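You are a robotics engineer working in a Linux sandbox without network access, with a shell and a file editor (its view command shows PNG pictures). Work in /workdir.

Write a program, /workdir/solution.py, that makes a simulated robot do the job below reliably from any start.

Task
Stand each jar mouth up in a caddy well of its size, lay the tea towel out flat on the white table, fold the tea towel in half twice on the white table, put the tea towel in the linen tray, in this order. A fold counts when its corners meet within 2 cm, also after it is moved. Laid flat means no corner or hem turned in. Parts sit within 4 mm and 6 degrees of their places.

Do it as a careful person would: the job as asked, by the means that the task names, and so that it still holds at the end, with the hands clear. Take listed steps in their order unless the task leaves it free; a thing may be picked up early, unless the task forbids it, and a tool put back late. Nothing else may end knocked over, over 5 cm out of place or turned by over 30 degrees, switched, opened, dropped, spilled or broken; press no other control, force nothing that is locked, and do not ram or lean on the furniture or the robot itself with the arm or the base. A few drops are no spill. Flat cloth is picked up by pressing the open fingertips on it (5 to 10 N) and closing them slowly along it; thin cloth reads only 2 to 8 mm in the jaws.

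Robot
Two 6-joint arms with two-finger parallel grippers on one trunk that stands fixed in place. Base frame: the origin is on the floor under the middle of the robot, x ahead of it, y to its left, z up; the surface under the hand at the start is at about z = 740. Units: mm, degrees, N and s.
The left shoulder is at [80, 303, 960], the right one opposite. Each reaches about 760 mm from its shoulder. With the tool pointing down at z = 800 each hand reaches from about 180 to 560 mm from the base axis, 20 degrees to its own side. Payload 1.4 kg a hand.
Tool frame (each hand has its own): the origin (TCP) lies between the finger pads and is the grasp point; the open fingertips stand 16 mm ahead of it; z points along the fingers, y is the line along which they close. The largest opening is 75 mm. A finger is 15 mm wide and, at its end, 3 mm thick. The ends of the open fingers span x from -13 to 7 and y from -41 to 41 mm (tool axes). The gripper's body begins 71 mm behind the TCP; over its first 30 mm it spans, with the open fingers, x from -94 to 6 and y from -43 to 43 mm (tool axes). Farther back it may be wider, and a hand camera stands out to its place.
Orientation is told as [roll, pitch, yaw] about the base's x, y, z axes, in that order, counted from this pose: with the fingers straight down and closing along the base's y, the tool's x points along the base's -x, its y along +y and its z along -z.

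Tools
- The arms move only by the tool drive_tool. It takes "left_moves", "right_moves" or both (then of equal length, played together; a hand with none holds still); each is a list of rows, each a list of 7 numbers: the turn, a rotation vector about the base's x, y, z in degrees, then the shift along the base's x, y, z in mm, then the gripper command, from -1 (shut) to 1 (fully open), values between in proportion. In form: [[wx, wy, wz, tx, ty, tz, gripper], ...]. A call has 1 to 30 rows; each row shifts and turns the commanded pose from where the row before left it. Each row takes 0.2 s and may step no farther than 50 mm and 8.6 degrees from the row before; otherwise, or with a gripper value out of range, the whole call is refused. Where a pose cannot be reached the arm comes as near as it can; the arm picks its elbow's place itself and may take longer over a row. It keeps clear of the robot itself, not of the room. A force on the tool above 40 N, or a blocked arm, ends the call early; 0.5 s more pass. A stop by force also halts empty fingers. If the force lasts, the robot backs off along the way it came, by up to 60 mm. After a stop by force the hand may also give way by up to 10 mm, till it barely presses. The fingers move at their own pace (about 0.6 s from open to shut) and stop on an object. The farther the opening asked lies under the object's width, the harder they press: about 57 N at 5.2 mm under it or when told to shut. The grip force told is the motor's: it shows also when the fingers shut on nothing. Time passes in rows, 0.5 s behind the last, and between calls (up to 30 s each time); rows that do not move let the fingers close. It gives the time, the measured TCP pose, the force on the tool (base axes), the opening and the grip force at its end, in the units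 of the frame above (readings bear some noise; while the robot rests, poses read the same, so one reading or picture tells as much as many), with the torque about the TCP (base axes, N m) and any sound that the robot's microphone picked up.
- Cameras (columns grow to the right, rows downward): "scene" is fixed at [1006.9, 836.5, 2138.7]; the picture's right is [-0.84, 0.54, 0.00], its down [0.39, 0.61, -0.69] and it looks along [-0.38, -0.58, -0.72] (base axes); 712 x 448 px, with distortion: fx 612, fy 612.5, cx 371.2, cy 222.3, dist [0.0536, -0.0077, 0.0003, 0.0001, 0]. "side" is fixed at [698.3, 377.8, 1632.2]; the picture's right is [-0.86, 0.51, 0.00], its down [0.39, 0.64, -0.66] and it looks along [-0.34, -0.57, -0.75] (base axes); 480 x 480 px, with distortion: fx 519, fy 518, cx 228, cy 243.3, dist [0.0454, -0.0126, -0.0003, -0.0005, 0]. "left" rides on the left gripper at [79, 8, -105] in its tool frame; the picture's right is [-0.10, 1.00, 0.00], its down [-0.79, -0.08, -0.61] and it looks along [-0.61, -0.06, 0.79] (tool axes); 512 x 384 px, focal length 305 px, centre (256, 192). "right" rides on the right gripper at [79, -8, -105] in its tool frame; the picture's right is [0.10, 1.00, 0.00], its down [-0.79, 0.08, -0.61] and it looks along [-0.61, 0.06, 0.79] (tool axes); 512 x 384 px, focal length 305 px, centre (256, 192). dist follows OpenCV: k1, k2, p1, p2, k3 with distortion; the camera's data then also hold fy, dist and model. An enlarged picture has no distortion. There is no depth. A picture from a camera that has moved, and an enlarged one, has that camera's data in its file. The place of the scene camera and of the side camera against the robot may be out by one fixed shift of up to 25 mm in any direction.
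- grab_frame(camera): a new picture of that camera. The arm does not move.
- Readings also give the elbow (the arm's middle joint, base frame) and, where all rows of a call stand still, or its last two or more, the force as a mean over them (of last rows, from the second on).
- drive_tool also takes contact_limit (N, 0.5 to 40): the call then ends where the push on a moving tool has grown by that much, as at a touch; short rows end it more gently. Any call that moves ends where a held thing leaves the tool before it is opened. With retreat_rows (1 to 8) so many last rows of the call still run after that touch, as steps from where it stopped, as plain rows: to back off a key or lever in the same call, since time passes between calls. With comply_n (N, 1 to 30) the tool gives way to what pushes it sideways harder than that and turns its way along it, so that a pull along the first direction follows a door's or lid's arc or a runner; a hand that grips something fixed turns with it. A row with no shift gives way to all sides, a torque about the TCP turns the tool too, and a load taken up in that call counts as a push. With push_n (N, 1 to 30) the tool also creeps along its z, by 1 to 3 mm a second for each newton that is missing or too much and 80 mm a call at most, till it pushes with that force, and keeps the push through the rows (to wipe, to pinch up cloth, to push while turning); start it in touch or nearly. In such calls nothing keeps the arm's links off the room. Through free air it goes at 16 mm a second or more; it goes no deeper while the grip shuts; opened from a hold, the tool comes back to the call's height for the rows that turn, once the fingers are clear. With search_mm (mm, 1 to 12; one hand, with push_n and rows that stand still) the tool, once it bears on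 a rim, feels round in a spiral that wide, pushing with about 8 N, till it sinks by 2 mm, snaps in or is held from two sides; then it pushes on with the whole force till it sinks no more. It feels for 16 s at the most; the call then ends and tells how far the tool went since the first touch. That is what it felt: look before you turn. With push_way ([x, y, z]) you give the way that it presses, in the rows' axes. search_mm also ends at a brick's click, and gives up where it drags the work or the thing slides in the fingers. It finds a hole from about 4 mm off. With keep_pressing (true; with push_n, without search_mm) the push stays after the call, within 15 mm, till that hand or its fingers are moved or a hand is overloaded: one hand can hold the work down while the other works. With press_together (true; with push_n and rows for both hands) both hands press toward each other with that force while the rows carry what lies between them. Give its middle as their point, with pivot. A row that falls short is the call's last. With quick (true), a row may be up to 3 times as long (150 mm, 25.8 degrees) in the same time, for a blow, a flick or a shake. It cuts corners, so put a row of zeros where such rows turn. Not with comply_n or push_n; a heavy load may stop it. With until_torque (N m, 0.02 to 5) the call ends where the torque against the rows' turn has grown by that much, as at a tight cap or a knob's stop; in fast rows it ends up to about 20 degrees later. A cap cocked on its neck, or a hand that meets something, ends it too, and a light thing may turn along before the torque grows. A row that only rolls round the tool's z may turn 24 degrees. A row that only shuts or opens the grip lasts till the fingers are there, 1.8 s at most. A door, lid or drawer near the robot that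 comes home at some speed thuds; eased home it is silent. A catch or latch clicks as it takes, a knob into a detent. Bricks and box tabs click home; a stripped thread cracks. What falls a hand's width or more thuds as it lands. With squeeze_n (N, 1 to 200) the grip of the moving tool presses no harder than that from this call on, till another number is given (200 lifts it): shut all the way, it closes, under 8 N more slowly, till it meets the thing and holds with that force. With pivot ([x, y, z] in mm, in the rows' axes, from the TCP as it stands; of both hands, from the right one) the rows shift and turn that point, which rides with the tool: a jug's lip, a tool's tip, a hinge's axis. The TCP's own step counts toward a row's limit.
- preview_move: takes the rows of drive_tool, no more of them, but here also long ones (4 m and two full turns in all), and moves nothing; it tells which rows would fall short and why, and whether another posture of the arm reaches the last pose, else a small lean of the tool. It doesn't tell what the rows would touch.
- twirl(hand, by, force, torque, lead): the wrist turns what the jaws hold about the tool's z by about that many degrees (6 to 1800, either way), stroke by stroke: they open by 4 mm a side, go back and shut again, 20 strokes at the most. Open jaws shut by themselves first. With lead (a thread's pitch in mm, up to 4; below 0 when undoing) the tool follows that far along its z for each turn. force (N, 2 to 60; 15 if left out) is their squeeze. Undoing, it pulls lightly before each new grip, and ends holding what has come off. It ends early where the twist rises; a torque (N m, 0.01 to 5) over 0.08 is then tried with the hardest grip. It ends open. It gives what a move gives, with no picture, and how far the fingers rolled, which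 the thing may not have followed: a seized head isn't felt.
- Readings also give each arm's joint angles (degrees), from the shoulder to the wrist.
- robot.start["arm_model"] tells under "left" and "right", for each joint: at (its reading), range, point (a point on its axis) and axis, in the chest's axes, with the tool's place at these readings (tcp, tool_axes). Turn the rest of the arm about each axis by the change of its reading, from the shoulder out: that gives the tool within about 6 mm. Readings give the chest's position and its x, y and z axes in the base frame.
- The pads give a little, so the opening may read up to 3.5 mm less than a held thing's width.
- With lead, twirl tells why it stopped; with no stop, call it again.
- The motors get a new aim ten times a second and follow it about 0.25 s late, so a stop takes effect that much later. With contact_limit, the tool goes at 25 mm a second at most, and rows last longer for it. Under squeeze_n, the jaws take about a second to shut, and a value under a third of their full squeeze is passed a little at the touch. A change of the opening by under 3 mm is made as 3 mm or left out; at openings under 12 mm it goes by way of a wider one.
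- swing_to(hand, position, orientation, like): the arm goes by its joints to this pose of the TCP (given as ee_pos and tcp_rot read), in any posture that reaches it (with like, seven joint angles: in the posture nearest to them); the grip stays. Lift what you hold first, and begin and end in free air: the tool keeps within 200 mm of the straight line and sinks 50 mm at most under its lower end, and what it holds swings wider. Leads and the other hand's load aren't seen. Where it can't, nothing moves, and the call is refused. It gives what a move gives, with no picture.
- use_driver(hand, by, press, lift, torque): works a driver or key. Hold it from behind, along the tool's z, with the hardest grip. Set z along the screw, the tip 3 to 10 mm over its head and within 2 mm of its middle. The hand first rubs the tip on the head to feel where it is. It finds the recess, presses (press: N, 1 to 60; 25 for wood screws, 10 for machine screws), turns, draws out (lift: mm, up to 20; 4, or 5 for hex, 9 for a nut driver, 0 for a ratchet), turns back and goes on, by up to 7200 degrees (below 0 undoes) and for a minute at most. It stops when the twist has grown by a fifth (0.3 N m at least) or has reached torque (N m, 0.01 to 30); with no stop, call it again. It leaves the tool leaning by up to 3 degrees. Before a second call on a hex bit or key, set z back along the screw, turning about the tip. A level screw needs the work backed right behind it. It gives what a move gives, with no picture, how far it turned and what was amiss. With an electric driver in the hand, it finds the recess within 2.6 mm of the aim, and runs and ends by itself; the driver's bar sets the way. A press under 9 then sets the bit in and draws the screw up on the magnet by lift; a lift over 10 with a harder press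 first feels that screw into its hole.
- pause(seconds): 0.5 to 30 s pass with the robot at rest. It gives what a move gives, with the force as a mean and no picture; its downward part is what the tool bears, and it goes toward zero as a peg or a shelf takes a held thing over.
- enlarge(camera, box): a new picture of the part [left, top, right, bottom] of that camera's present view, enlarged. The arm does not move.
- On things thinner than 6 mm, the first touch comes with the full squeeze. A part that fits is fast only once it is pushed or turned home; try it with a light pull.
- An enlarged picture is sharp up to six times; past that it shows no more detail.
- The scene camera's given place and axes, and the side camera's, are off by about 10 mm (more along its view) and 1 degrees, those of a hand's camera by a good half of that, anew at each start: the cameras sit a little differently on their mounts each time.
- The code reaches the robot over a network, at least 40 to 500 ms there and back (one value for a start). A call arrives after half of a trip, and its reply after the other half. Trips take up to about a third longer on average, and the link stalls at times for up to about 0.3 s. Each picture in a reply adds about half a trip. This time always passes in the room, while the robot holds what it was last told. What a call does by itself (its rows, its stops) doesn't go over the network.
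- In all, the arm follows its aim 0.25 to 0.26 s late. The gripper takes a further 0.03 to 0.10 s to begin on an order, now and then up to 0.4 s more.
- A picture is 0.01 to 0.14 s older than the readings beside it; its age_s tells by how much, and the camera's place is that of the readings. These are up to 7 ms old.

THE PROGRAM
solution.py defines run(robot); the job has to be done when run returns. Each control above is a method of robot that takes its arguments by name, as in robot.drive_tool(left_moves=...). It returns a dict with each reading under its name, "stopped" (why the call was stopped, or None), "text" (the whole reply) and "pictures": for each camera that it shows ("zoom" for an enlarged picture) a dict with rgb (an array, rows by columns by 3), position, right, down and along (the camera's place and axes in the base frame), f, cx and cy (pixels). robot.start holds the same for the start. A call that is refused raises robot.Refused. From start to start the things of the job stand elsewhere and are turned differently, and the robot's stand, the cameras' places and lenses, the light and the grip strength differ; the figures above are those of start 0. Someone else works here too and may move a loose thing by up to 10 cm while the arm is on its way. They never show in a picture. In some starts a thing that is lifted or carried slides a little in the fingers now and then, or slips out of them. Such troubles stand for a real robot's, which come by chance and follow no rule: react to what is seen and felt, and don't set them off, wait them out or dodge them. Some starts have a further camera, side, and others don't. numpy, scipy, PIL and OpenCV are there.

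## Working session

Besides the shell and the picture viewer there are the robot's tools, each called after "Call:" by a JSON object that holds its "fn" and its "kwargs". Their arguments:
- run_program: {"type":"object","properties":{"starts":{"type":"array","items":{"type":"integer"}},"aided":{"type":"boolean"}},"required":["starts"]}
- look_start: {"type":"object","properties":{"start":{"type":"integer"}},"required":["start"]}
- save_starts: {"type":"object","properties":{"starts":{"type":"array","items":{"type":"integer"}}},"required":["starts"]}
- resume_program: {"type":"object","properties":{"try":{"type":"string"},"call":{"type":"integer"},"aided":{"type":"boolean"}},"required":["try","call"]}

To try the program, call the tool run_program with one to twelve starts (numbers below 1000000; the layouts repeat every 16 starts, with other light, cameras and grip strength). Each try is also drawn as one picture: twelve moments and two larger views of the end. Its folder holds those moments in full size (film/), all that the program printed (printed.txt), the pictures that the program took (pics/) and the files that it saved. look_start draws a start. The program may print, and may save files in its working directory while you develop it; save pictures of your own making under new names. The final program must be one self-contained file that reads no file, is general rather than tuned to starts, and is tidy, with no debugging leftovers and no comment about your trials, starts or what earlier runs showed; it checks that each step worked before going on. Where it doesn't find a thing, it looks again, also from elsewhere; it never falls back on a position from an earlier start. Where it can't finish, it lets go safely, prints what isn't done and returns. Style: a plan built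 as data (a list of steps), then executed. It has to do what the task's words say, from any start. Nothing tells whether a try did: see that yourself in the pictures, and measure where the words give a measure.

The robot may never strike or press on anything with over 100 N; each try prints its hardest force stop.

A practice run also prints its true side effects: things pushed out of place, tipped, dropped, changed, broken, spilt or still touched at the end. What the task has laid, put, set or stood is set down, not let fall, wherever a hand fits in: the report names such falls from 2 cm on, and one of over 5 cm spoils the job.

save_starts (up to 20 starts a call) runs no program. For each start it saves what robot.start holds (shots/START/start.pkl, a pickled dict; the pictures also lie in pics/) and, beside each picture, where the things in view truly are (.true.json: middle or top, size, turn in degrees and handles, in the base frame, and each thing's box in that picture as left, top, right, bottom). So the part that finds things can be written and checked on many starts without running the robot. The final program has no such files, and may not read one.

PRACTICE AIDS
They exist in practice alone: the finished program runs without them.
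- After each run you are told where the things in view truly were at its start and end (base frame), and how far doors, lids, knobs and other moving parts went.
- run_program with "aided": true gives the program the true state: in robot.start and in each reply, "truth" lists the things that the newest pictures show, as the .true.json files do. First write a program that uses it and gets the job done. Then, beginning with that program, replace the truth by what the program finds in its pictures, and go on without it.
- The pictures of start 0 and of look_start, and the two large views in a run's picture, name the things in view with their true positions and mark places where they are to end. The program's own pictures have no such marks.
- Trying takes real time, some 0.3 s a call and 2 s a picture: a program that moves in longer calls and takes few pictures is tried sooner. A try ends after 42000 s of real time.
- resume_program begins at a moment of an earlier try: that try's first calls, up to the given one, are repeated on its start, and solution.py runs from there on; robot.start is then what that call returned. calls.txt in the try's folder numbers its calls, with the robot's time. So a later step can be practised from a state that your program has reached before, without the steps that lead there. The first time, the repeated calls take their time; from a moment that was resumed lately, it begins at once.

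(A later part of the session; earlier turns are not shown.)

```bash
cd /workdir; grep -A16 "HAUL Doubling" runs/108_start105/out.txt | cut -c1-330 | sed -n 1,20p; sed -n 60,90p dev/kit3.py | cut -c1-330
```

```text
[319 675s r1377 c78] HAUL Doubling HOOK c20.1 gap50 turn1 r [483 -67]>[555 -72] l [470  50]>[537  63]
[322 693s r1389 c79] sight ('right', array([14.,  2.]), 'true corners', [[5.0, 4.0], [16.0, 0.0]])
[322 693s r1389 c79] HAUL Hooking HOOK c8.8 gap24 turn57 r [ 393 -148]>[483 -67] l [338 -44]>[338 -54]
[328 703s r1397 c79] sight ('left', array([10., -0.]), 'true corners', [[5.0, 4.0], [16.0, 0.0]])
[335 714s r1437 c79] pinch ([[1, 23, 6]], [('r', 45.8, 0), ('l', 3.1, 53)], [[636, -103, 4], [630, -112, 2], [330, -62, 5], [342, -61, 43]], [11, 40, 300, 304, 309, 295])
[346 740s r1560 c79] clamp ([('r', 2.4, 53), ('l', 3.1, 53)], '')
[346 740s r1560 c79] clamp ([[626, -103, 7], [618, -113, 2], [333, -73, 44], [346, -71, 82]], [14, 40, 291, 290, 296, 286])
[351 746s r1597 c79] done [[626, -103, 7], [618, -113, 2], [326, -93, 1], [347, -110, 18]] [14, 32, 280, 292, 300, 272] [('r', 2.4, 53), ('l', 63.7, 0)] 
[353 750s r1617 c79] sight ('left', array([ -9., -15.]), 'true corners', [[2.0, 3.0], [23.0, -14.0]])
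[363 764s r1695 c80] lift ([('r', 2.4, 53), ('l', 2.1, 53)], 'tip z12 | 129 -6 6 | 126 -13 2 | -172 -22 1 | -153 -23 6')
[364 764s r1696 c80] pinch ([[15, -5, 18]], [('r', 2.4, 53), ('l', 2.1, 53)], [[626, -81, 6], [623, -88, 2], [326, -97, 1], [345, -98, 6]], [9, 20, 282, 297, 301, 279])
[369 780s r1797 c80] carry ([[1, 2, 6], [3, -2, 3]], [('r', 2.4, 53), ('l', 2.1, 53)], [[472, -133, 1], [467, -131, 2], [431, -129, 1], [443, -122, 3]], [5, 15, 31, 36, 41, 26])
[374 789s r1830 c80] done [[471, -132, 1], [467, -131, 1], [430, -129, 1], [440, -122, 3]] [4, 13, 33, 37, 41, 29]  ('local', [[15, -12, 0], [12, -9, 0], [-20, 9, 0], [-7, 12, 2]])
[380 795s r1838 c81] SAVED t380 after call 380
[380 795s r1838 c81] see_towel ('t380', 'area 0.26 seen 1.00 rag 20', 'sides', array([212., 171., 187., 151.]), 'true', [4, 13, 33, 37, 41, 29], array([1., 1., 1., 3.]), 'err', array([39., 35., 13., 22.]), 0.27)
[383 805s r1846 c81] ledges 9@12 17@40 n1 at [ 428. -131.] top [9. 2.] true c0[41, -13] c1[37, -11] c2[2, 1] c3[14, 6]
[383 805s r1846 c82] HAUL Nudge NUDGE c0.3 gap999 turn0 r [ 470 -104]>[ 470 -104]
--
[592 1346s r3056 c159] HAUL Doubling HOOK c20.1 gap51 turn-3 r [490 -60]>[572 -74] l [470  58]>[554  65]
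[595 1364s r3067 c160] sight ('right', array([3., 5.]), 'true corners', [[6.0, 10.0], [-4.0, 14.0]])
    def shot(h,label,cams):
        if filming and not isinstance(h,(Slide,Nudge)) and (filming!='folds' or h.pulls[h.arms[0]].kind.strictness>3): film(st,surroundings(at_height(np.mean([p.track[-1] for p in h.pulls.values()],0),TABLE_Z),190),cams,label)
    miss=lambda h,arms,k:[(a.tip-a.tip_at(h.posture(a,k))).round().astype(int).tolist() for a in arms]
    trace('pinch',lambda r,h,arms:(shot(h,'shut',[arms[0].name+'!']),miss(h,arms,1),grips(h),*state(st))[1:],Haul)
    def frame(h,arm):
        """true corners (from the bottom up, near ones first) in the axes of a hook: along the hem away from the robot, inward"""
        if not SPY.truth or not h.pulls[arm].mark: return ''
        c=towel_truth(st,SPY); H=h.pulls[arm].mark.hems; p=np.column_stack([(c-arm.tip)@H.T,c[:,2]-740])
        return 'tip z%.0f'%(arm.tip[2]-740)+''.join(' | %d %d %d'%tuple(x) for x in p.round())
    trace('lift',lambda r,h,a,n:(shot(h,'lift',[h.arms[0].name+'!']),grips(h),frame(h,h.arms[0]))[1:] if isinstance(h,Doubling) else ...,Haul)
    trace('ramp',lambda r,h,a,o:(shot(h,'ramp',[h.arms[0].name+'!']),a.width,frame(h,h.arms[0]))[1:] if isinstance(h,Hooking) else ...,Haul)
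    trace('clamp',lambda r,h,a,*n:(shot(h,'clamp',[a.name+'!']),grips(h),frame(h,a))[1:],Haul)
    trace('stretch',lambda r,h,a,b:('span %.0f'%h.span(b),'top %.0f'%(h.arms[0].tip_at(h.paths[h.arms[0]][b])[2]-740),'planned %.0f'%norm(np.subtract(*[p.track[-1] for p in h.pulls.values()])),grips(h)),Spreading)
    trace('carry',lambda r,h:(miss(h,h.arms,-2),grips(h),*state(st)),Haul)
    def wrap_run(C):
        old=C.run
        def run(h,towel):
            say('HAUL',show_haul(h))
            if getattr(towel,'tag',0) and C is not Hooking: draw_towel(st,towel,towel.tag+'.png',towel_truth(st,SPY) if SPY.truth else None,h)
            try: old(h,towel)
            except Trouble as e: say('haul TROUBLE',e); raise
            shot(h,'free',[h.arms[1].name+'!'] if C is Hooking else ['scene'])
            if SPY.truth:
                way=unit(at_height(h.pulls[h.arms[-1]].sweep,0.)+1e-6); c=towel_truth(st,SPY); say('done',*state(st),grips(h) if C is Hooking else '',('local',local(c,way)) if np.ptp(c,axis=0).max()<80 else '')
        C.run=run
    for C in (Haul,Slide,Nudge,Towing,Hooking,Doubling): wrap_run(C)
    def drawn(K,top,label):
        p,H=K.patch.corner,K.patch.hems; Z=1.5; N=int(101*Z); v=K.view
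        im=np.ascontiguousarray(sample(v.rgb,v.project(p+square(np.arange(N)/Z-30)@H),0)[...,::-1]); P=lambda q:tuple(((K.patch.own(q)+30)*Z).round().astype(int).tolist())
        M=np.zeros((N,N),np.uint8); q=((K.patch.own(K.points)+30)*Z).round().astype(int).clip(0,N-1); M[q[:,1],q[:,0]]=1
        cv2.drawContours(im,cv2.findContours(M,cv2.RETR_EXTERNAL,cv2.CHAIN_APPROX_NONE)[0],-1,(0,255,255),1)
```

```bash
cd /workdir; grep -n -A6 "def show_haul" dev/*.py | cut -c1-260 | head; python3 dev/pick.py 4 108 105:380,660 100:489 102:411 104:445,811 99:703 97:971; ls runs/108_start105 | head -50 | tr '\n' ' '
```

```text
dev/kit3.py:16:def show_haul(h):
dev/kit3.py-17-    return '%s %s c%.1f gap%.0f turn%.0f '%(type(h).__name__,kind_name(h.pulls[h.arms[0]].kind),h.cost,min(h.mutual_gap,999),h.turn/DEG)+' '.join('%s %s>%s'%(p.arm.name[0],p.track[0,:2].astype(int),p.track[-1,:2].astype(int)) for p in h.pulls.va
dev/kit3.py-18-def restore(robot,path):
dev/kit3.py-19-    import types
dev/kit3.py-20-    m=types.ModuleType('sol'); sys.modules['sol']=m; m.__dict__.update({k:v for k,v in globals().items() if isinstance(v,type)})
dev/kit3.py-21-    st,known=pickle.load(open(path,'rb')); st.rig.robot=robot; robot.known={**known,**robot.known}; return st
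dev/kit3.py-22-def take_over(robot,path):
--
dev/tw.py:15:def show_haul(h):
dev/tw.py-16-    return 'c%.1f gap%.0f '%(h.cost,min(h.mutual_gap,999))+' '.join('%s %s>%s'%(p.arm.name[0],p.track[0,:2].astype(int),p.track[-1,:2].astype(int)) for p in h.pulls)
calls.txt corners.png film film.png film1.png log.pk out.txt pics printed.txt solution.py step0.pk step1.pk step2.pk step3.pk t1002.pk t1002.png t1042.pk t1042.png t1064.pk t1064.png t181.pk t181.png t207.pk t207.png t232.pk t232.png t256.pk t256.png t296.pk t296.png t319.pk t319.png t380.pk t380.png t400.pk t400.png t431.pk t431.png t458.pk t458.png t496.pk t496.png t533.pk t533.png t571.pk t571.png t592.pk t592.png t660.pk t660.png 
```

View /workdir/view/a.png

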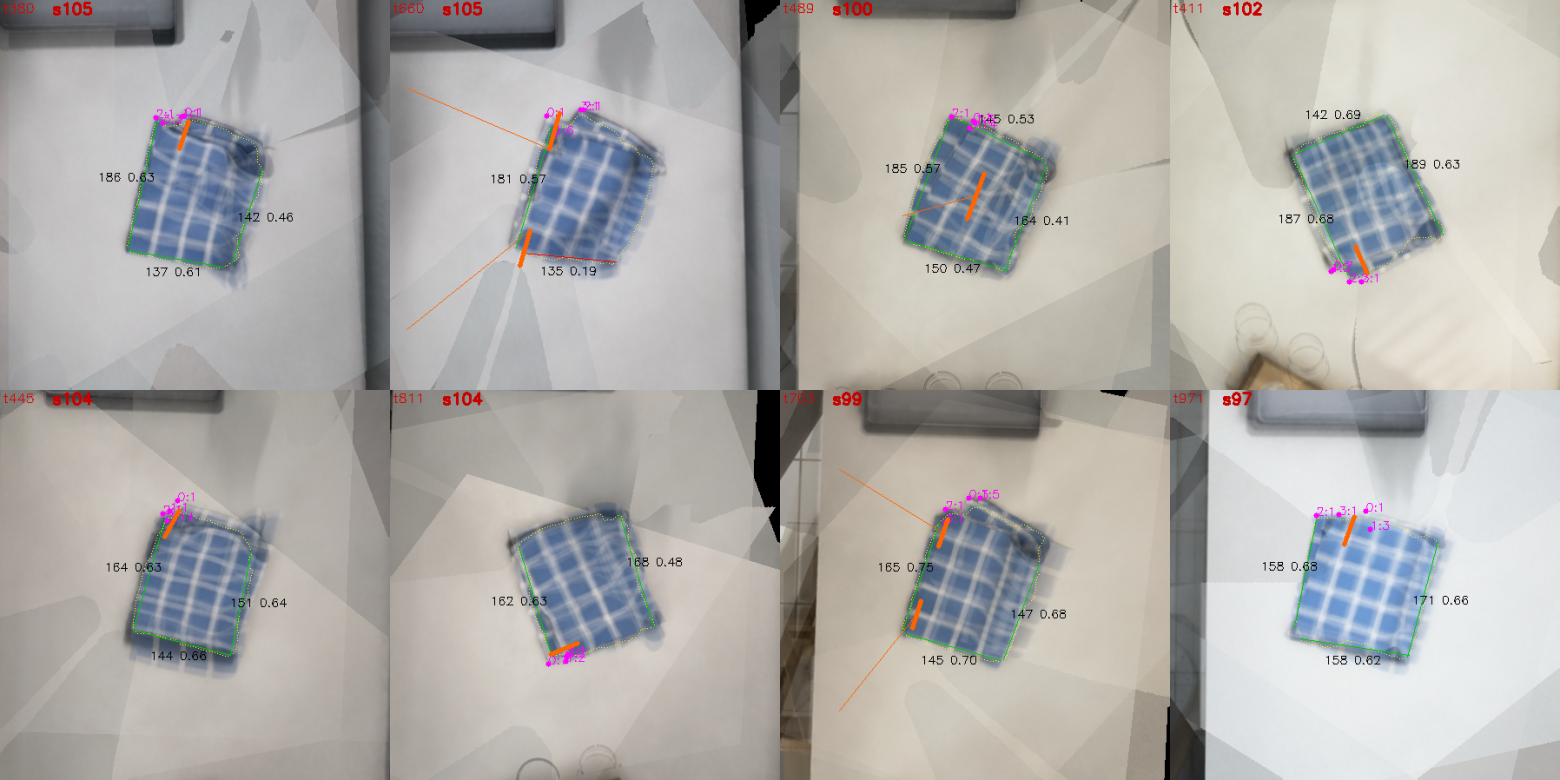

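```bash
cd /workdir; cat > dev/t106.py <<'E'
import re,glob,sys
for run in sys.argv[1:]:
  for d in sorted(glob.glob(f'/workdir/runs/{run}_*')):
    on=False
    for l in open(d+'/out.txt'):
        if 'HAUL Haul MIDDLE' in l: on=True; print('==',d.split('start')[1])
        if 'STEP FAILED' in l or 'HAUL Doubling' in l: on=False
        if not on: continue
        b=l.split('] ',1)[-1].strip()
        if b.startswith('see_towel'):
            s=sorted(int(x) for x in re.findall(r'(\d+)\.',b.split("'sides'")[1].split("'true'")[0])); g=sorted(eval(re.search(r"'true', (\[.*?\])",b)[1]))
            print('  ',re.search(r'rag \d+',b)[0],s,g[:2])
        elif b.startswith('will_do'): print('       ',b[8:170])
        elif b.startswith('ledges'): print('       ',re.sub(r' at \[.*?\]','',b[7:]))
        elif b.startswith('HAUL') and 'MIDDLE' not in b: print('     ',b[5:12])
E
python3 dev/t106.py 108 | cut -c1-120 | head -190
```

```text
== 100
   rag 19 [183, 190, 313, 333] [22, 26]
        1@12 19@24 n16 top [ 1. 20.] true c2[21, -1] c3[4, 18]
        6@32 -0@12 n1 top [ 0. -0.] true c1[-4, 31] c0[5, 11]
      Nudge N
   rag 21 [187, 189, 311, 324] [20, 20]
        -0@12 14@24 n14 top [ 0. 14.] true c2[19, 0] c3[5, 13]
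        4@32 -0@12 n1 top [ 0. -0.] true c1[3, 17] c0[10, -2]
      Nudge N
   rag 15 [191, 197, 311, 318] [16, 18]
        -0@12 10@24 n12 top [-1. 10.] true c2[19, -3] c3[4, 7]
        3@28 1@12 n1 top [0. 1.] true c1[0, 26] c0[3, 11]
      Nudge N
   rag 14 [194, 195, 311, 313] [13, 17]
        -0@12 8@24 n9 top [-1.  9.] true c2[19, 0] c3[4, 8]
        -0@12 -0@12 n1 top [-0.  0.] true c1[2, 21] c0[5, 8]
        (np.True_, 'its corne', -10, 0)
      Slide R
   rag 12 [193, 194, 306, 325] [14, 15]
== 102
   rag 8 [186, 192, 311, 317] [13, 15]
        0@12 3@16 n1 top [0. 1.] true c1[10, 1] c0[-2, 3]
        -0@12 -0@12 n3 top [1. 2.] true c2[10, 2] c3[7, 7]
        (np.True_, 'its corne', -15, 0)
      Slide R
   rag 9 [176, 196, 304, 308] [13, 16]
== 103
   rag 12 [186, 197, 304, 316] [7, 17]
        -0@12 7@16 n5 top [-1.  7.] true c1[3, 16] c0[7, 10]
        3@28 -0@12 n2 top [4. 1.] true c2[4, 0] c3[18, 10]
        (np.True_, 'its corne', -11, 2)
      Slide R
   rag 12 [186, 191, 299, 308] [10, 17]
== 103
   rag 13 [189, 196, 315, 320] [6, 7]
        -0@12 1@12 n1 top [-2.  0.] true c2[3, 1] c3[8, 3]
        -0@12 0@12 n2 top [3. 2.] true c1[8, 2] c0[2, 1]
        (np.True_, 'its corne', -14, 38)
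== 104
   rag 11 [190, 198, 305, 322] [9, 18]
        -0@12 -0@12 n1 top [ 0. -1.] true c1[19, 0] c0[1, 1]
        -0@12 1@12 n1 top [0. 4.] true c2[7, 6] c3[0, 1]
        (np.True_, 'its corne', -12, 0)
      Slide R
   rag 8 [179, 185, 297, 313] [10, 17]
== 104
   rag 14 [178, 196, 308, 312] [8, 11]
        -0@12 3@24 n3 top [-1.  2.] true c1[2, -2] c0[10, -5]
        1@12 2@12 n2 top [2. 3.] true c3[13, 10] c2[3, 6]
        (np.True_, 'its corne', -6, 9)
      Slide R
   rag 30 [156, 189, 275, 311] [7, 9]
== 105
   rag 10 [184, 193, 316, 319] [10, 13]
        -0@12 9@16 n1 top [-5.  8.] true c2[4, 2] c3[-1, 12]
        4@16 -0@12 n7 top [ 5. -1.] true c1[2, 10] c0[10, 3]
        (np.True_, 'its corne', -9, 0)
      Slide R
   rag 11 [183, 194, 307, 307] [12, 12]
== 105
   rag 20 [183, 195, 313, 317] [10, 19]
        0@12 -0@12 n1 top [ 0. -2.] true c3[18, 7] c2[1, 5]
        -0@12 0@12 n7 top [3. 0.] true c0[11, -2] c1[7, 7]
        (np.True_, 'its corne', -1, 3)
      Slide R
   rag 7 [188, 192, 293, 308] [10, 11]
== 105
   rag 27 [183, 197, 303, 330] [29, 40]
        2@24 20@24 n19 top [ 5. 24.] true c0[21, 2] c1[18, 42]
        8@40 -0@12 n19 top [18. -2.] true c2[24, 1] c3[11, 26]
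      Nudge N
   rag 11 [184, 196, 303, 316] [25, 26]
        -0@12 14@24 n16 top [ 2. 14.] true c0[20, -2] c1[15, 24]
        7@40 -0@12 n1 top [-3. -1.] true c2[1, 4] c3[-7, 28]
      Nudge N
   rag 66 [195, 207, 228, 384] [13, 114]
== 105
   rag 21 [181, 195, 310, 322] [29, 47]
        36@36 21@12 n1 top [24. 25.] true c0[3, 0] c1[-7, 46]
        13@32 -0@12 n17 top [16. -1.] true c2[19, 3] c3[1, 26]
      Nudge N
   rag 19 [183, 190, 311, 319] [29, 42]
        2@24 23@28 n22 top [ 1. 26.] true c0[23, 1] c1[18, 43]
        7@32 -0@12 n16 top [15. -1.] true c2[19, 3] c3[2, 27]
        (np.True_, 'its corne', 5, 36)
== 97
   rag 11 [183, 188, 315, 319] [12, 16]
        -0@12 12@16 n8 top [-0. 12.] true c2[16, -1] c3[8, 12]
        8@28 -0@12 n10 top [10. -2.] true c1[6, 16] c0[11, 6]
      Nudge N
   rag 35 [187, 229, 270, 311] [41, 93]
== 97
   rag 19 [185, 192, 312, 320] [12, 23]
        -0@12 13@28 n17 top [ 2. 14.] true c2[28, -1] c3[11, 14]
        -0@12 -0@12 n1 top [1. 0.] true c1[7, 22] c0[2, 10]
      Nudge N
   rag 11 [188, 189, 310, 311] [12, 22]
        -0@12 9@32 n10 top [-5. 12.] true c2[21, 0] c3[1, 9]
        -0@12 -0@12 n1 top [-1. -1.] true c1[5, 15] c0[-1, 5]
        (np.True_, 'its corne', -9, 1)
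      Slide R
   rag 18 [171, 190, 304, 316] [14, 27]
== 97
   rag 13 [180, 188, 313, 316] [23, 32]
        -0@12 11@28 n10 top [ 3. 11.] true c2[27, -1] c3[9, 10]
        -0@12 -0@12 n1 top [-1. -2.] true c1[19, 35] c0[0, 10]
      Nudge N
   rag 9 [184, 195, 307, 318] [21, 31]
        -0@12 10@24 n8 top [-1. 11.] true c2[15, 0] c3[-1, 11]
        -0@12 -0@12 n1 top [-2. -1.] true c1[20, 32] c0[1, 7]
      Nudge N
   rag 8 [185, 198, 308, 315] [20, 31]
        -0@12 9@28 n1 top [3. 1.] true c2[19, -8] c3[5, 1]
        -0@12 -0@12 n1 top [-2. -1.] true c1[20, 30] c0[2, 5]
        (np.True_, 'its corne', -9, 24)
      Slide R
   rag 9 [181, 182, 306, 312] [25, 31]
== 99
   rag 11 [173, 201, 298, 315] [8, 33]
        2@12 0@12 n4 top [4. 1.] true c3[33, 17] c2[5, 1]
        7@12 -0@12 n2 top [9. 1.] true c0[4, 3] c1[11, 6]
        (np.False_, 'its corne', 3, 0)
== 99
   rag 10 [192, 194, 313, 318] [4, 25]
        1@12 -0@12 n2 top [2. 0.] true c0[8, 1] c1[4, 2]
        2@12 3@20 n2 top [3. 1.] true c2[1, 1] c3[22, 13]
        (np.True_, 'its corne', -15, 4)
      Slide R
   rag 6 [191, 194, 304, 308] [3, 24]
```

```bash
cd /workdir; cat dev/t96.py; python3 dev/t96.py 108 094 | cut -c1-200
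```

```text
# fold 1: top corner minus bottom corner in towel axes (out = away from crease, in = toward the other end), with ledges
import re,glob,sys,numpy as np
def corners(l):
    m=re.findall(r'\[\[-?\d+, -?\d+, -?\d+\](?:, \[-?\d+, -?\d+, -?\d+\]){3}\]',l)
    return np.array(eval(m[0]),float) if m else None
for run in sys.argv[1:]:
  for d in sorted(glob.glob(f'/workdir/runs/{run}_*')):
    last=None; on=False
    for l in open(d+'/out.txt'):
        c=corners(l); t=l.split('] ',1)[-1]; n=l[1:].split()[0]
        if 'HAUL Haul MIDDLE' in l:
            P=np.array([[float(x) for x in re.findall(r'-?\d+',s)] for s in re.split(r' [lr] ',l.split('turn')[1])[1:]]); on=True
            line=P[1,:2]-P[0,:2]; line/=np.linalg.norm(line); m=P[:,:2].mean(0); w=np.array([line[1],-line[0]]); top=(last[:,:2]-m)@w<0
            pairs=[(a,b) if top[a] else (b,a) for a,b in ((0,1),(3,2))]; D=np.linalg.norm(last[:,None,:2]-last[:,:2],axis=2)
            print(d.split('_')[-1],n,'sides',[int(D[i,(i+1)%4]) for i in range(4)],'diag',int(D[0,2]),int(D[1,3]),'z',last[:,2].astype(int).tolist(),'top',[p[0] for p in pairs],'grip off',[int(((last[a,:2]+last[b,:2])/2-P[np.linalg.norm(P[:,:2]-(last[a,:2]+last[b,:2])/2,axis=1).argmin(),:2])@w) for a,b in pairs],t.split('MIDDLE')[1].strip()[:22])
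            lay=P[1,2:]-P[0,2:]; lay/=np.linalg.norm(lay); out=np.array([-lay[1],lay[0]]); first=True
        elif on and t.startswith('pinch') and c is not None: print('      pinch moved',[[int(v) for v in ((c-last)[k,:2]@w,(c-last)[k,:2]@line)] for p in pairs for k in p],t.split('[[')[1].split(']]')[0],re.findall(r"\('\w', ([\d.]+)",t)); c=None
        elif on and t.startswith('done'):
            e=(c[pairs[1][0],:2]+c[pairs[1][1],:2]-c[pairs[0][0],:2]-c[pairs[0][1],:2]); e/=np.linalg.norm(e); o=np.array([-e[1],e[0]]); o*=np.sign(o@out); out=o
            print('      ',' | '.join('out %3d in %3d z %2d/%2d'%((c[a]-c[b])[:2]@o,s*(c[a]-c[b])[:2]@e,c[a,2],c[b,2]) for (a,b),s in zip(pairs,(1,-1))),end='')
        elif on and t.startswith('see_towel'): print('  sides',re.search(r'array\((\[.*?\])',t)[1].replace('.','') if 'array' in t else t,end=' ')
        elif on and t.startswith('ledges'): print(' L',' '.join(t.split()[1:4]),'c'+'/'.join(re.findall(r'c(\d)\[',t)),end='')
        elif on and t.startswith('HAUL'):
            print(); on='Nudge' in t or 'Slide' in t
        elif on and t.startswith('STEP FAILED'): print(' FAILED'); on=False
        if c is not None and t.startswith('done'): last=c
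    print()
start100 298 sides [391, 308, 392, 315] diag 502 498 z [1, 13, 4, 1] top [0, 3] grip off [-1, -3] c1.4 gap63 turn0 r [ 5
      pinch moved [[48, -13], [-22, 5], [23, -12], [-30, 8]] -6, -1, 3], [4, -3, 8 ['2.7', '2.3']
       out  -7 in -20 z  6/ 1 | out  17 in  18 z  2/ 1  sides [333, 190, 313, 183]  L 1@12 19@24 n16 c2/3 L 6@32 -0@12 n1 c1/0
       out  -6 in -18 z  4/ 1 | out  14 in  13 z  2/ 1  sides [324, 187, 311, 189]  L -0@12 14@24 n14 c2/3 L 4@32 -0@12 n1 c1/0
       out  -3 in -14 z  4/ 1 | out  14 in  10 z  1/ 1  sides [318, 191, 311, 197]  L -0@12 10@24 n12 c2/3 L 3@28 1@12 n1 c1/0
       out  -2 in -12 z  4/ 1 | out  14 in   7 z  1/ 1  sides [311, 195, 313, 194]  L -0@12 8@24 n9 c2/3 L -0@12 -0@12 n1 c1/0
       out   2 in -13 z  6/ 1 | out -10 in  10 z  2/ 1  sides [193, 325, 194, 306] 


start102 292 sides [390, 310, 387, 306] diag 501 490 z [1, 9, 1, 14] top [0, 3] grip off [-9, 0] c1.0 gap51 turn-2 r [ 
      pinch moved [[22, -3], [-17, 2], [17, 0], [-21, 4]] -1, 1, 8], [-3, 2, 4 ['2.6', '2.6']
       out  12 in   2 z  3/ 1 | out   2 in   6 z 15/ 1  sides [186, 317, 192, 311]  L 0@12 3@16 n1 c1/0 L -0@12 -0@12 n3 c2/3
       out  11 in   3 z  3/ 1 | out   2 in   6 z 15/ 1  sides [176, 308, 196, 304] 

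start103 406 sides [384, 309, 375, 301] diag 502 472 z [1, 2, 1, 1] top [1, 2] grip off [3, 3] c1.0 gap49 turn3 r [ 4
      pinch moved [[20, -8], [-16, 0], [9, -2], [-21, 8]] 0, 0, 5], [-5, 3, 5 ['2.2', '2.2']
       out   4 in   5 z  1/ 2 | out  13 in -10 z 11/13  sides [186, 316, 197, 304]  L -0@12 7@16 n5 c1/0 L 3@28 -0@12 n2 c2/3
       out   4 in   9 z  1/ 3 | out  14 in  -8 z 12/13  sides [186, 308, 191, 299] 
start103 955 sides [384, 303, 386, 309] diag 498 484 z [1, 1, 1, 1] top [0, 3] grip off [-1, 6] c1.0 gap51 turn0 r [ 4
      pinch moved [[19, 4], [-10, 3], [19, 1], [-17, -5]] -1, 0, 6], [0, 3, 4 ['2.6', '2.6']
       out   5 in  -1 z  8/ 5 | out  -5 in   1 z  3/ 1  sides [196, 315, 189, 320]  L -0@12 1@12 n1 c2/3 L -0@12 0@12 n2 c1/0
start104 333 sides [386, 304, 381, 310] diag 495 489 z [6, 1, 1, 3] top [0, 3] grip off [-5, 2] c1.1 gap101 turn3 r [ 
      pinch moved [[19, -1], [-18, -3], [13, -5], [-18, 1]] -4, -2, 3], [-4, -3, 4 ['2.6', '2.9']
       out  17 in   2 z 11/ 9 | out   6 in  -5 z  7/ 3  sides [190, 322, 198, 305]  L -0@12 -0@12 n1 c1/0 L -0@12 1@12 n1 c2/3
       out  17 in   2 z 12/11 | out   9 in  -1 z  5/ 2  sides [297, 179, 313, 185] 
start104 667 sides [384, 309, 387, 302] diag 502 481 z [1, 1, 1, 1] top [1, 2] grip off [2, 3] c1.0 gap96 turn5 r [ 4
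      pinch moved [[16, 1], [-17, 3], [29, 7], [-36, 13]] -3, 1, 4], [-2, -2, 3 ['2.9', '2.4']
       out   7 in   3 z  1/ 3 | out  10 in  -3 z  6/ 4  sides [196, 312, 178, 308]  L -0@12 3@24 n3 c1/0 L 1@12 2@12 n2 c3/2
       out   5 in   6 z  1/ 3 | out   5 in  -3 z 12/ 9  sides [156, 275, 189, 311] 

start105 266 sides [385, 306, 388, 309] diag 496 491 z [1, 1, 1, 4] top [0, 3] grip off [-5, 0] c1.0 gap61 turn-1 r [ 
      pinch moved [[66, -18], [-19, -5], [18, -19], [-18, 2]] -4, -1, 5], [0, -2, 4 ['2.8', '2.4']
       out  -8 in  -5 z  4/ 2 | out   4 in  11 z  7/ 3  sides [319, 184, 316, 193]  L -0@12 9@16 n1 c2/3 L 4@16 -0@12 n7 c1/0
       out -10 in  -5 z  7/ 3 | out   3 in  11 z  7/ 4  sides [307, 183, 307, 194] 
start105 543 sides [387, 304, 382, 306] diag 499 483 z [8, 1, 4, 1] top [1, 2] grip off [6, 0] c1.1 gap61 turn-3 r [ 
      pinch moved [[18, 1], [-18, 6], [22, -2], [-10, -1]] 5, 1, 11], [-4, 4, 4 ['2.4', '2.4']
       out   3 in   9 z  1/ 1 | out  16 in  -1 z 20/11  sides [183, 317, 195, 313]  L 0@12 -0@12 n1 c3/2 L -0@12 0@12 n7 c0/1
       out  -4 in   9 z  1/ 2 | out  -8 in   3 z 11/ 9  sides [192, 293, 188, 308] 
start105 866 sides [373, 297, 384, 309] diag 502 467 z [9, 1, 4, 1] top [1, 2] grip off [13, 0] c1.2 gap59 turn0 r [ 4
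      pinch moved [[18, -15], [-51, 15], [58, -15], [-14, 14]] -1, 1, 7], [-3, -3, 4 ['2.4', '2.8']
       out   4 in  40 z  1/ 1 | out -11 in -25 z  4/11  sides [330, 183, 303, 197]  L 2@24 20@24 n19 c0/1 L 8@40 -0@12 n19 c2/3
       out   3 in  26 z  1/ 1 | out  -8 in -22 z  6/11  sides [303, 184, 316, 196]  L -0@12 14@24 n16 c0/1 L 7@40 -0@12 n1 c2/3
       out   0 in  36 z 68/ 1 | out  10 in   5 z  5/ 4  sides [207, 195, 384, 228]  FAILED
start105 1015 sides [379, 290, 378, 309] diag 493 471 z [16, 1, 7, 1] top [1, 2] grip off [3, 2] c1.0 gap57 turn3 r [ 4
      pinch moved [[13, 2], [-41, 14], [40, -12], [-16, 15]] -3, -1, 10], [-4, 0, 7 ['2.8', '2.4']
       out   9 in  46 z  4/ 1 | out -17 in -22 z  3/ 3  sides [322, 181, 310, 195]  L 36@36 21@12 n1 c0/1 L 13@32 -0@12 n17 c2/3
       out   2 in  42 z  1/ 1 | out -17 in -22 z  3/ 3  sides [319, 183, 311, 190]  L 2@24 23@28 n22 c0/1 L 7@32 -0@12 n16 c2/3



start97 243 sides [389, 315, 392, 296] diag 504 487 z [6, 1, 1, 3] top [0, 3] grip off [-8, -3] c1.2 gap54 turn1 r [49
      pinch moved [[47, -16], [-19, -1], [16, -2], [-21, 0]] -2, -4, 4], [-4, 4, 3 ['2.2', '2.6']
       out  -4 in -10 z  5/ 1 | out   8 in  12 z  5/ 1  sides [319, 183, 315, 188]  L -0@12 12@16 n8 c2/3 L 8@28 -0@12 n10 c1/0
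       out  22 in   4 z  5/ 1 | out   3 in  17 z 34/ 4  sides [229, 311, 187, 270]  FAILED
start97 424 sides [392, 316, 383, 310] diag 503 493 z [1, 1, 1, 9] top [0, 3] grip off [-2, 1] c1.2 gap60 turn2 r [ 4
      pinch moved [[19, 0], [-19, 23], [15, 0], [-63, 21]] -1, -2, 2], [3, 0, 6 ['2.6', '2.6']
       out   4 in -11 z  7/ 5 | out  16 in  15 z  7/ 1  sides [320, 185, 312, 192]  L -0@12 13@28 n17 c2/3 L -0@12 -0@12 n1 c1/0
       out   5 in -10 z  7/ 5 | out  19 in   9 z  7/ 6  sides [310, 188, 311, 189]  L -0@12 9@32 n10 c2/3 L -0@12 -0@12 n1 c1/0
       out  -3 in -13 z 12/10 | out -22 in  13 z  6/ 7  sides [190, 316, 171, 304] 
start97 804 sides [388, 295, 388, 313] diag 500 485 z [4, 1, 1, 9] top [0, 3] grip off [-3, 0] c1.3 gap55 turn1 r [ 5
      pinch moved [[46, -11], [-19, -11], [19, -14], [-15, -1]] -3, -2, 2], [1, -3, 5 ['2.6', '2.6']
       out  20 in -24 z  6/ 3 | out  18 in  10 z  9/ 1  sides [313, 180, 316, 188]  L -0@12 11@28 n10 c2/3 L -0@12 -0@12 n1 c1/0
       out  19 in -23 z  8/ 3 | out  16 in   9 z 10/ 1  sides [307, 184, 318, 195]  L -0@12 10@24 n8 c2/3 L -0@12 -0@12 n1 c1/0
       out  19 in -24 z  8/ 3 | out  14 in   8 z 11/ 1  sides [308, 185, 315, 198]  L -0@12 9@28 n1 c2/3 L -0@12 -0@12 n1 c1/0
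       out  15 in -22 z 17/ 3 | out  20 in  10 z  8/ 1  sides [181, 312, 182, 306] 


start99 303 sides [384, 305, 390, 314] diag 500 491 z [1, 1, 13, 10] top [1, 2] grip off [4, 2] c1.3 gap57 turn3 r [49
      pinch moved [[27, -5], [-18, -4], [19, 2], [-16, -2]] -4, 2, 2], [-2, 0, 3 ['2.8', '2.4']
       out  -6 in   4 z  3/ 1 | out  29 in -13 z  8/ 1  sides [315, 173, 298, 201]  L 2@12 0@12 n4 c3/2 L 7@12 -0@12 n2 c0/1 FAILED
start99 576 sides [388, 309, 388, 302] diag 496 490 z [1, 1, 1, 14] top [1, 2] grip off [8, 4] c1.3 gap61 turn0 r [ 4
      pinch moved [[23, -3], [-20, -6], [22, -2], [-19, -2]] 1, 0, 5], [-3, 0, 7 ['2.8', '2.8']
       out   4 in   1 z  1/ 1 | out  22 in -11 z  1/ 1  sides [192, 318, 194, 313]  L 1@12 -0@12 n2 c0/1 L 2@12 3@20 n2 c2/3
       out   2 in   1 z  1/ 1 | out  22 in -10 z  1/ 1  sides [304, 194, 308, 191] 



start82 248 sides [390, 308, 387, 303] diag 495 493 z [8, 1, 1, 15] top [0, 3] grip off [3, 9] c1.0 gap51 turn-1 r [ 
      pinch moved [[22, -7], [-14, 0], [20, -2], [-14, 2]] -3, 0, 9], [-2, -4, 8 ['2.9', '2.6']
       out -22 in   3 z  8/ 1 | out -35 in   0 z 15/ 1  sides [312, 209, 318, 210]  L 29@16 -0@12 n2 c2/3 L 25@12 3@12 n3 c1/0
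       out -24 in   2 z  8/ 1 | out -22 in   0 z 15/ 1  sides [314, 211, 312, 203]  L 19@12 -0@12 n1 c2/3 L 29@16 2@12 n1 c1/0
       out -16 in   4 z 11/ 1 | out -25 in   0 z 15/ 1  sides [301, 206, 315, 208]  L 21@12 -0@12 n2 c2/3 L 20@12 3@12 n1 c1/0
       out -18 in   1 z 11/ 1 | out -19 in   8 z 18/ 1  sides [307, 205, 314, 191]  L 9@12 -0@12 n1 c2/3 L 19@16 0@12 n2 c1/0
       out -13 in   4 z 16/ 1 | out -21 in   8 z 18/ 1  sides [304, 199, 311, 198]  L 11@12 -0@12 n1 c2/3 L 12@12 -0@12 n1 c1/0
       out -11 in   8 z 18/ 1 | out -23 in   6 z 18/ 1  sides [307, 196, 305, 197]  L 10@12 -0@12 n1 c2/3 L 9@12 -0@12 n2 c1/0
       out -13 in   6 z 18/ 1 | out -14 in   9 z 18/ 1  sides [306, 195, 318, 190]  L 5@12 -0@12 n1 c2/3 L 47@16 -0@12 n1 c1/0 FAILED
start82 565 sides [381, 311, 380, 308] diag 495 486 z [1, 4, 6, 1] top [1, 2] grip off [8, 2] c1.0 gap56 turn3 r [ 4
      pinch moved [[23, 0], [-9, 0], [24, 3], [-12, 3]] -1, 0, 9], [-2, 2, 5 ['2.9', '2.6']
       out -33 in   2 z  7/ 7 | out -26 in  -4 z 11/14  sides [297, 212, 320, 212]  L 24@24 3@12 n8 c2/3 L 23@12 2@12 n1 c0/1
       out -34 in   2 z  6/ 8 | out -12 in  -8 z  8/14  sides [296, 213, 320, 202]  L 14@20 3@12 n12 c2/3 L 25@12 2@12 n1 c1/0
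       out -14 in   2 z  7/ 7 | out -16 in  -9 z  9/14  sides [302, 197, 322, 208]  L 18@28 -0@12 n12 c2/3 L 17@20 2@12 n1 c0/1
       out -23 in   0 z  6/ 7 | out   0 in -15 z  8/ 8  sides [309, 203, 321, 196]  L 11@28 -0@12 n17 c2/3 L 25@12 1@12 n1 c1/0
       out -17 in   2 z  5/ 7 | out -10 in -12 z  7/14  sides [304, 205, 309, 211]  L 24@28 0@12 n14 c2/3 L 52@12 1@12 n1 c1/0 FAILED
start82 919 sides [383, 306, 382, 299] diag 498 477 z [7, 8, 1, 7] top [1, 2] grip off [10, 10] c1.0 gap46 turn-5 r [4
      pinch moved [[18, 1], [-15, -1], [29, -5], [-23, -14]] -4, -1, 7], [-3, 4, 7 ['3.1', '2.9']
       out  28 in  16 z 13/ 5 | out -38 in -38 z  2/ 1  sides [178, 315, 178, 310]  L 23@40 -0@12 n30 c3/2 L 30@12 10@12 n1 c0/1 FAILED

start83 502 sides [376, 305, 383, 305] diag 479 495 z [10, 1, 6, 9] top [0, 3] grip off [2, 9] c1.4 gap49 turn4 r [ 5
      pinch moved [[34, -17], [-23, 4], [22, -12], [-28, 9]] -2, -2, 6], [1, 0, 9 ['2.7', '2.7']
       out  -1 in   0 z 13/11 | out -12 in  -3 z 14/ 1  sides [312, 197, 310, 192]  L 10@16 -0@12 n3 c2/3 L 14@20 6@12 n14 c1/0
       out   4 in   4 z 17/13 | out -12 in  -3 z 14/ 1  sides [308, 196, 313, 198]  L 10@20 -0@12 n2 c2/3 L 43@24 4@12 n13 c1/0
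       out   5 in   3 z 16/13 | out -12 in  -4 z 14/ 1  sides [305, 193, 314, 195]  L 11@24 1@12 n7 c2/3 L 8@24 10@20 n18 c1/0
       out   5 in   3 z 17/14 | out -13 in  -5 z 13/ 1  sides [184, 309, 201, 309] 
start83 887 sides [387, 309, 388, 309] diag 494 496 z [19, 1, 9, 9] top [1, 2] grip off [12, 9] c1.3 gap61 turn-2 r [ 
      pinch moved [[21, 0], [-17, 7], [19, 0], [-20, 0]] 1, 1, 6], [-7, 1, 5 ['2.7', '2.7']
       out -18 in  -9 z  1/ 1 | out   5 in  17 z 12/ 4  sides [200, 304, 182, 322]  L -0@12 15@16 n1 c3/2 L 16@24 -0@12 n10 c0/1
start84 847 sides [392, 293, 381, 310] diag 501 478 z [1, 1, 4, 10] top [0, 3] grip off [7, 12] c1.4 gap60 turn2 r [ 4
      pinch moved [[34, -10], [-24, -10], [13, -8], [-25, 4]] -1, 5, 7], [6, -5, 13 ['2.8', '8.4']
       out  -7 in -20 z 13/17 | out  -6 in  10 z 13/ 1  sides [315, 199, 308, 186]  L 4@12 10@12 n1 c2/3 L 9@20 1@12 n9 c0/1
       out  -2 in -11 z 15/16 | out -10 in   7 z 13/ 1  sides [314, 192, 303, 186]  L 5@12 4@12 n1 c2/3 L 6@28 0@12 n2 c0/1 FAILED

start85 529 sides [372, 310, 385, 306] diag 491 485 z [1, 1, 7, 9] top [1, 2] grip off [9, 10] c2.4 gap24 turn-1 r [ 
      pinch moved [[25, -8], [-14, 2], [28, -8], [-22, -5]] -5, -2, 6], [1, -4, 7 ['2.8', '2.1']
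       out   0 in  21 z  3/ 6 | out -13 in -16 z  7/ 1  sides [192, 306, 190, 315]  L 8@36 -0@12 n10 c3/2 L 35@12 15@12 n1 c1/0
       out  12 in  23 z  1/ 8 | out -13 in -16 z  7/ 1  sides [311, 191, 311, 189]  L 34@16 13@12 n11 c1/0 L 8@36 -0@12 n1 c3/2
       out  23 in  23 z  1/10 | out -12 in -17 z  7/ 1  sides [312, 193, 310, 188]  L -0@12 23@32 n20 c1/0 L 8@36 -0@12 n11 c3/2
       out  17 in  12 z  1/ 5 | out  -9 in -14 z  9/ 1  sides [307, 198, 307, 179]  L -0@12 12@32 n14 c1/0 L 5@32 -0@12 n3 c3/2
       out  14 in   5 z  1/ 4 | out  -3 in  -7 z  9/ 1  sides [306, 195, 308, 179]  L -0@12 50@28 n3 c1/0 L 1@12 1@12 n1 c3/2 FAILED
start85 753 sides [381, 308, 381, 304] diag 493 483 z [1, 8, 6, 6] top [1, 2] grip off [11, 10] c2.2 gap25 turn1 r [ 4
      pinch moved [[23, -8], [-20, 0], [49, -8], [-25, -5]] 0, -2, 7], [0, -1, 9 ['2.6', '3.3']
       out  -3 in  12 z 13/ 1 | out -12 in  -8 z  9/ 2  sides [185, 309, 188, 309]  L 12@24 -0@12 n9 c3/2 L 6@12 10@20 n1 c0/1
       out  -3 in  12 z 13/ 1 | out  -6 in  -6 z  7/ 1  sides [188, 303, 188, 307]  L 4@16 -0@12 n5 c3/2 L 6@12 6@12 n1 c0/1
       out   4 in  11 z 13/ 1 | out   9 in  -4 z  7/ 1  sides [307, 186, 299, 173] 
start85 950 sides [388, 309, 387, 300] diag 497 488 z [5, 1, 12, 3] top [1, 2] grip off [15, 12] c2.5 gap23 turn-1 r [ 
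      pinch moved [[23, 0], [-28, 8], [23, -1], [-30, -6]] -2, 0, 4], [-2, -1, 12 ['2.8', '3.1']
       out -20 in  -2 z  3/ 1 | out  -7 in   6 z 13/ 1  sides [188, 309, 184, 313]  L 8@16 -0@12 n1 c3/2 L 20@12 0@12 n2 c0/1
start86 234 sides [388, 311, 394, 303] diag 499 495 z [10, 4, 1, 1] top [0, 3] grip off [5, 5] c1.1 gap47 turn2 r [ 4
      pinch moved [[33, -13], [-19, 0], [16, -4], [-22, 1]] 3, 0, 7], [4, -1, 9 ['2.8', '2.8']
       out  -7 in -11 z  7/ 1 | out   9 in  10 z  2/ 2  sides [325, 191, 303, 206]  L 1@12 12@16 n9 c2/3 L 7@28 1@12 n1 c1/0
       out  12 in   3 z  6/ 1 | out   8 in  -3 z  3/ 1  sides [189, 306, 201, 303]  L -0@12 3@20 n2 c1/0 L -0@12 2@12 n1 c2/3
       out -14 in   5 z  6/ 1 | out  -8 in  -2 z  3/ 1  sides [315, 190, 308, 178] 

start87 356 sides [389, 311, 382, 314] diag 492 501 z [1, 1, 9, 1] top [0, 3] grip off [7, 7] c1.0 gap52 turn3 r [46
      pinch moved [[25, -4], [-15, 14], [15, -1], [-32, 17]] 1, 4, 10], [-3, 1, 11 ['2.7', '2.7']
       out -22 in -12 z  5/11 | out -14 in   7 z  3/ 1  sides [317, 214, 313, 194]  L 13@12 5@12 n2 c2/3 L 30@24 2@12 n7 c0/1
       out -19 in  -5 z 11/ 7 | out -15 in   5 z  3/ 1  sides [311, 210, 318, 197]  L 14@12 6@12 n1 c2/3 L 22@20 1@12 n3 c1/0
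       out -18 in  -5 z 14/10 | out -16 in   5 z  3/ 1  sides [204, 311, 199, 308]  L 20@24 2@12 n4 c1/0 L 14@12 4@12 n1 c2/3
       out -19 in  -6 z 10/10 | out -15 in   4 z  3/ 1  sides [203, 311, 194, 317]  L 22@28 3@12 n1 c1/0 L 14@12 6@12 n1 c2/3 FAILED

start88 439 sides [389, 305, 385, 308] diag 495 491 z [1, 9, 12, 1] top [1, 2] grip off [13, 14] c1.1 gap107 turn-0 r [
      pinch moved [[15, 0], [-17, 5], [20, 2], [-35, 8]] 5, -1, 7], [-6, -5, 9 ['2.6', '2.4']
       out   8 in   7 z 11/ 7 | out   3 in  -3 z 13/ 3  sides [197, 318, 183, 310]  L -0@12 2@16 n6 c0/1 L -0@12 -0@12 n3 c3/2
       out   8 in  12 z 11/ 7 | out  -1 in  -2 z 14/ 4  sides [194, 316, 180, 304] 
start88 841 sides [391, 308, 371, 314] diag 499 484 z [1, 3, 9, 1] top [0, 3] grip off [6, 12] c1.0 gap103 turn0 r [ 
      pinch moved [[21, 5], [-16, 3], [13, 5], [-12, -4]] -1, 2, 6], [-3, 4, 3 ['2.9', '3.1']
       out  33 in -54 z 14/ 2 | out   4 in  22 z  1/ 1  sides [323, 196, 326, 181]  L -0@12 0@12 n1 c1/0 L -0@12 20@16 n2 c3/2

start90 522 sides [390, 309, 388, 308] diag 502 490 z [1, 10, 1, 7] top [0, 3] grip off [8, 12] c1.1 gap58 turn1 r [ 4
      pinch moved [[31, -4], [-24, 2], [24, 0], [-32, 8]] 3, 2, 9], [-4, 1, 2 ['2.6', '2.6']
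       out  15 in -34 z  3/ 1 | out -17 in  10 z 11/ 2  sides [316, 194, 308, 190]  L 13@12 9@12 n2 c2/3 L -0@12 -0@12 n3 c1/0
       out  16 in -33 z  3/ 1 | out  -7 in   9 z  9/ 2  sides [306, 196, 313, 189]  L 6@12 9@12 n1 c2/3 L -0@12 -0@12 n2 c1/0 FAILED
```

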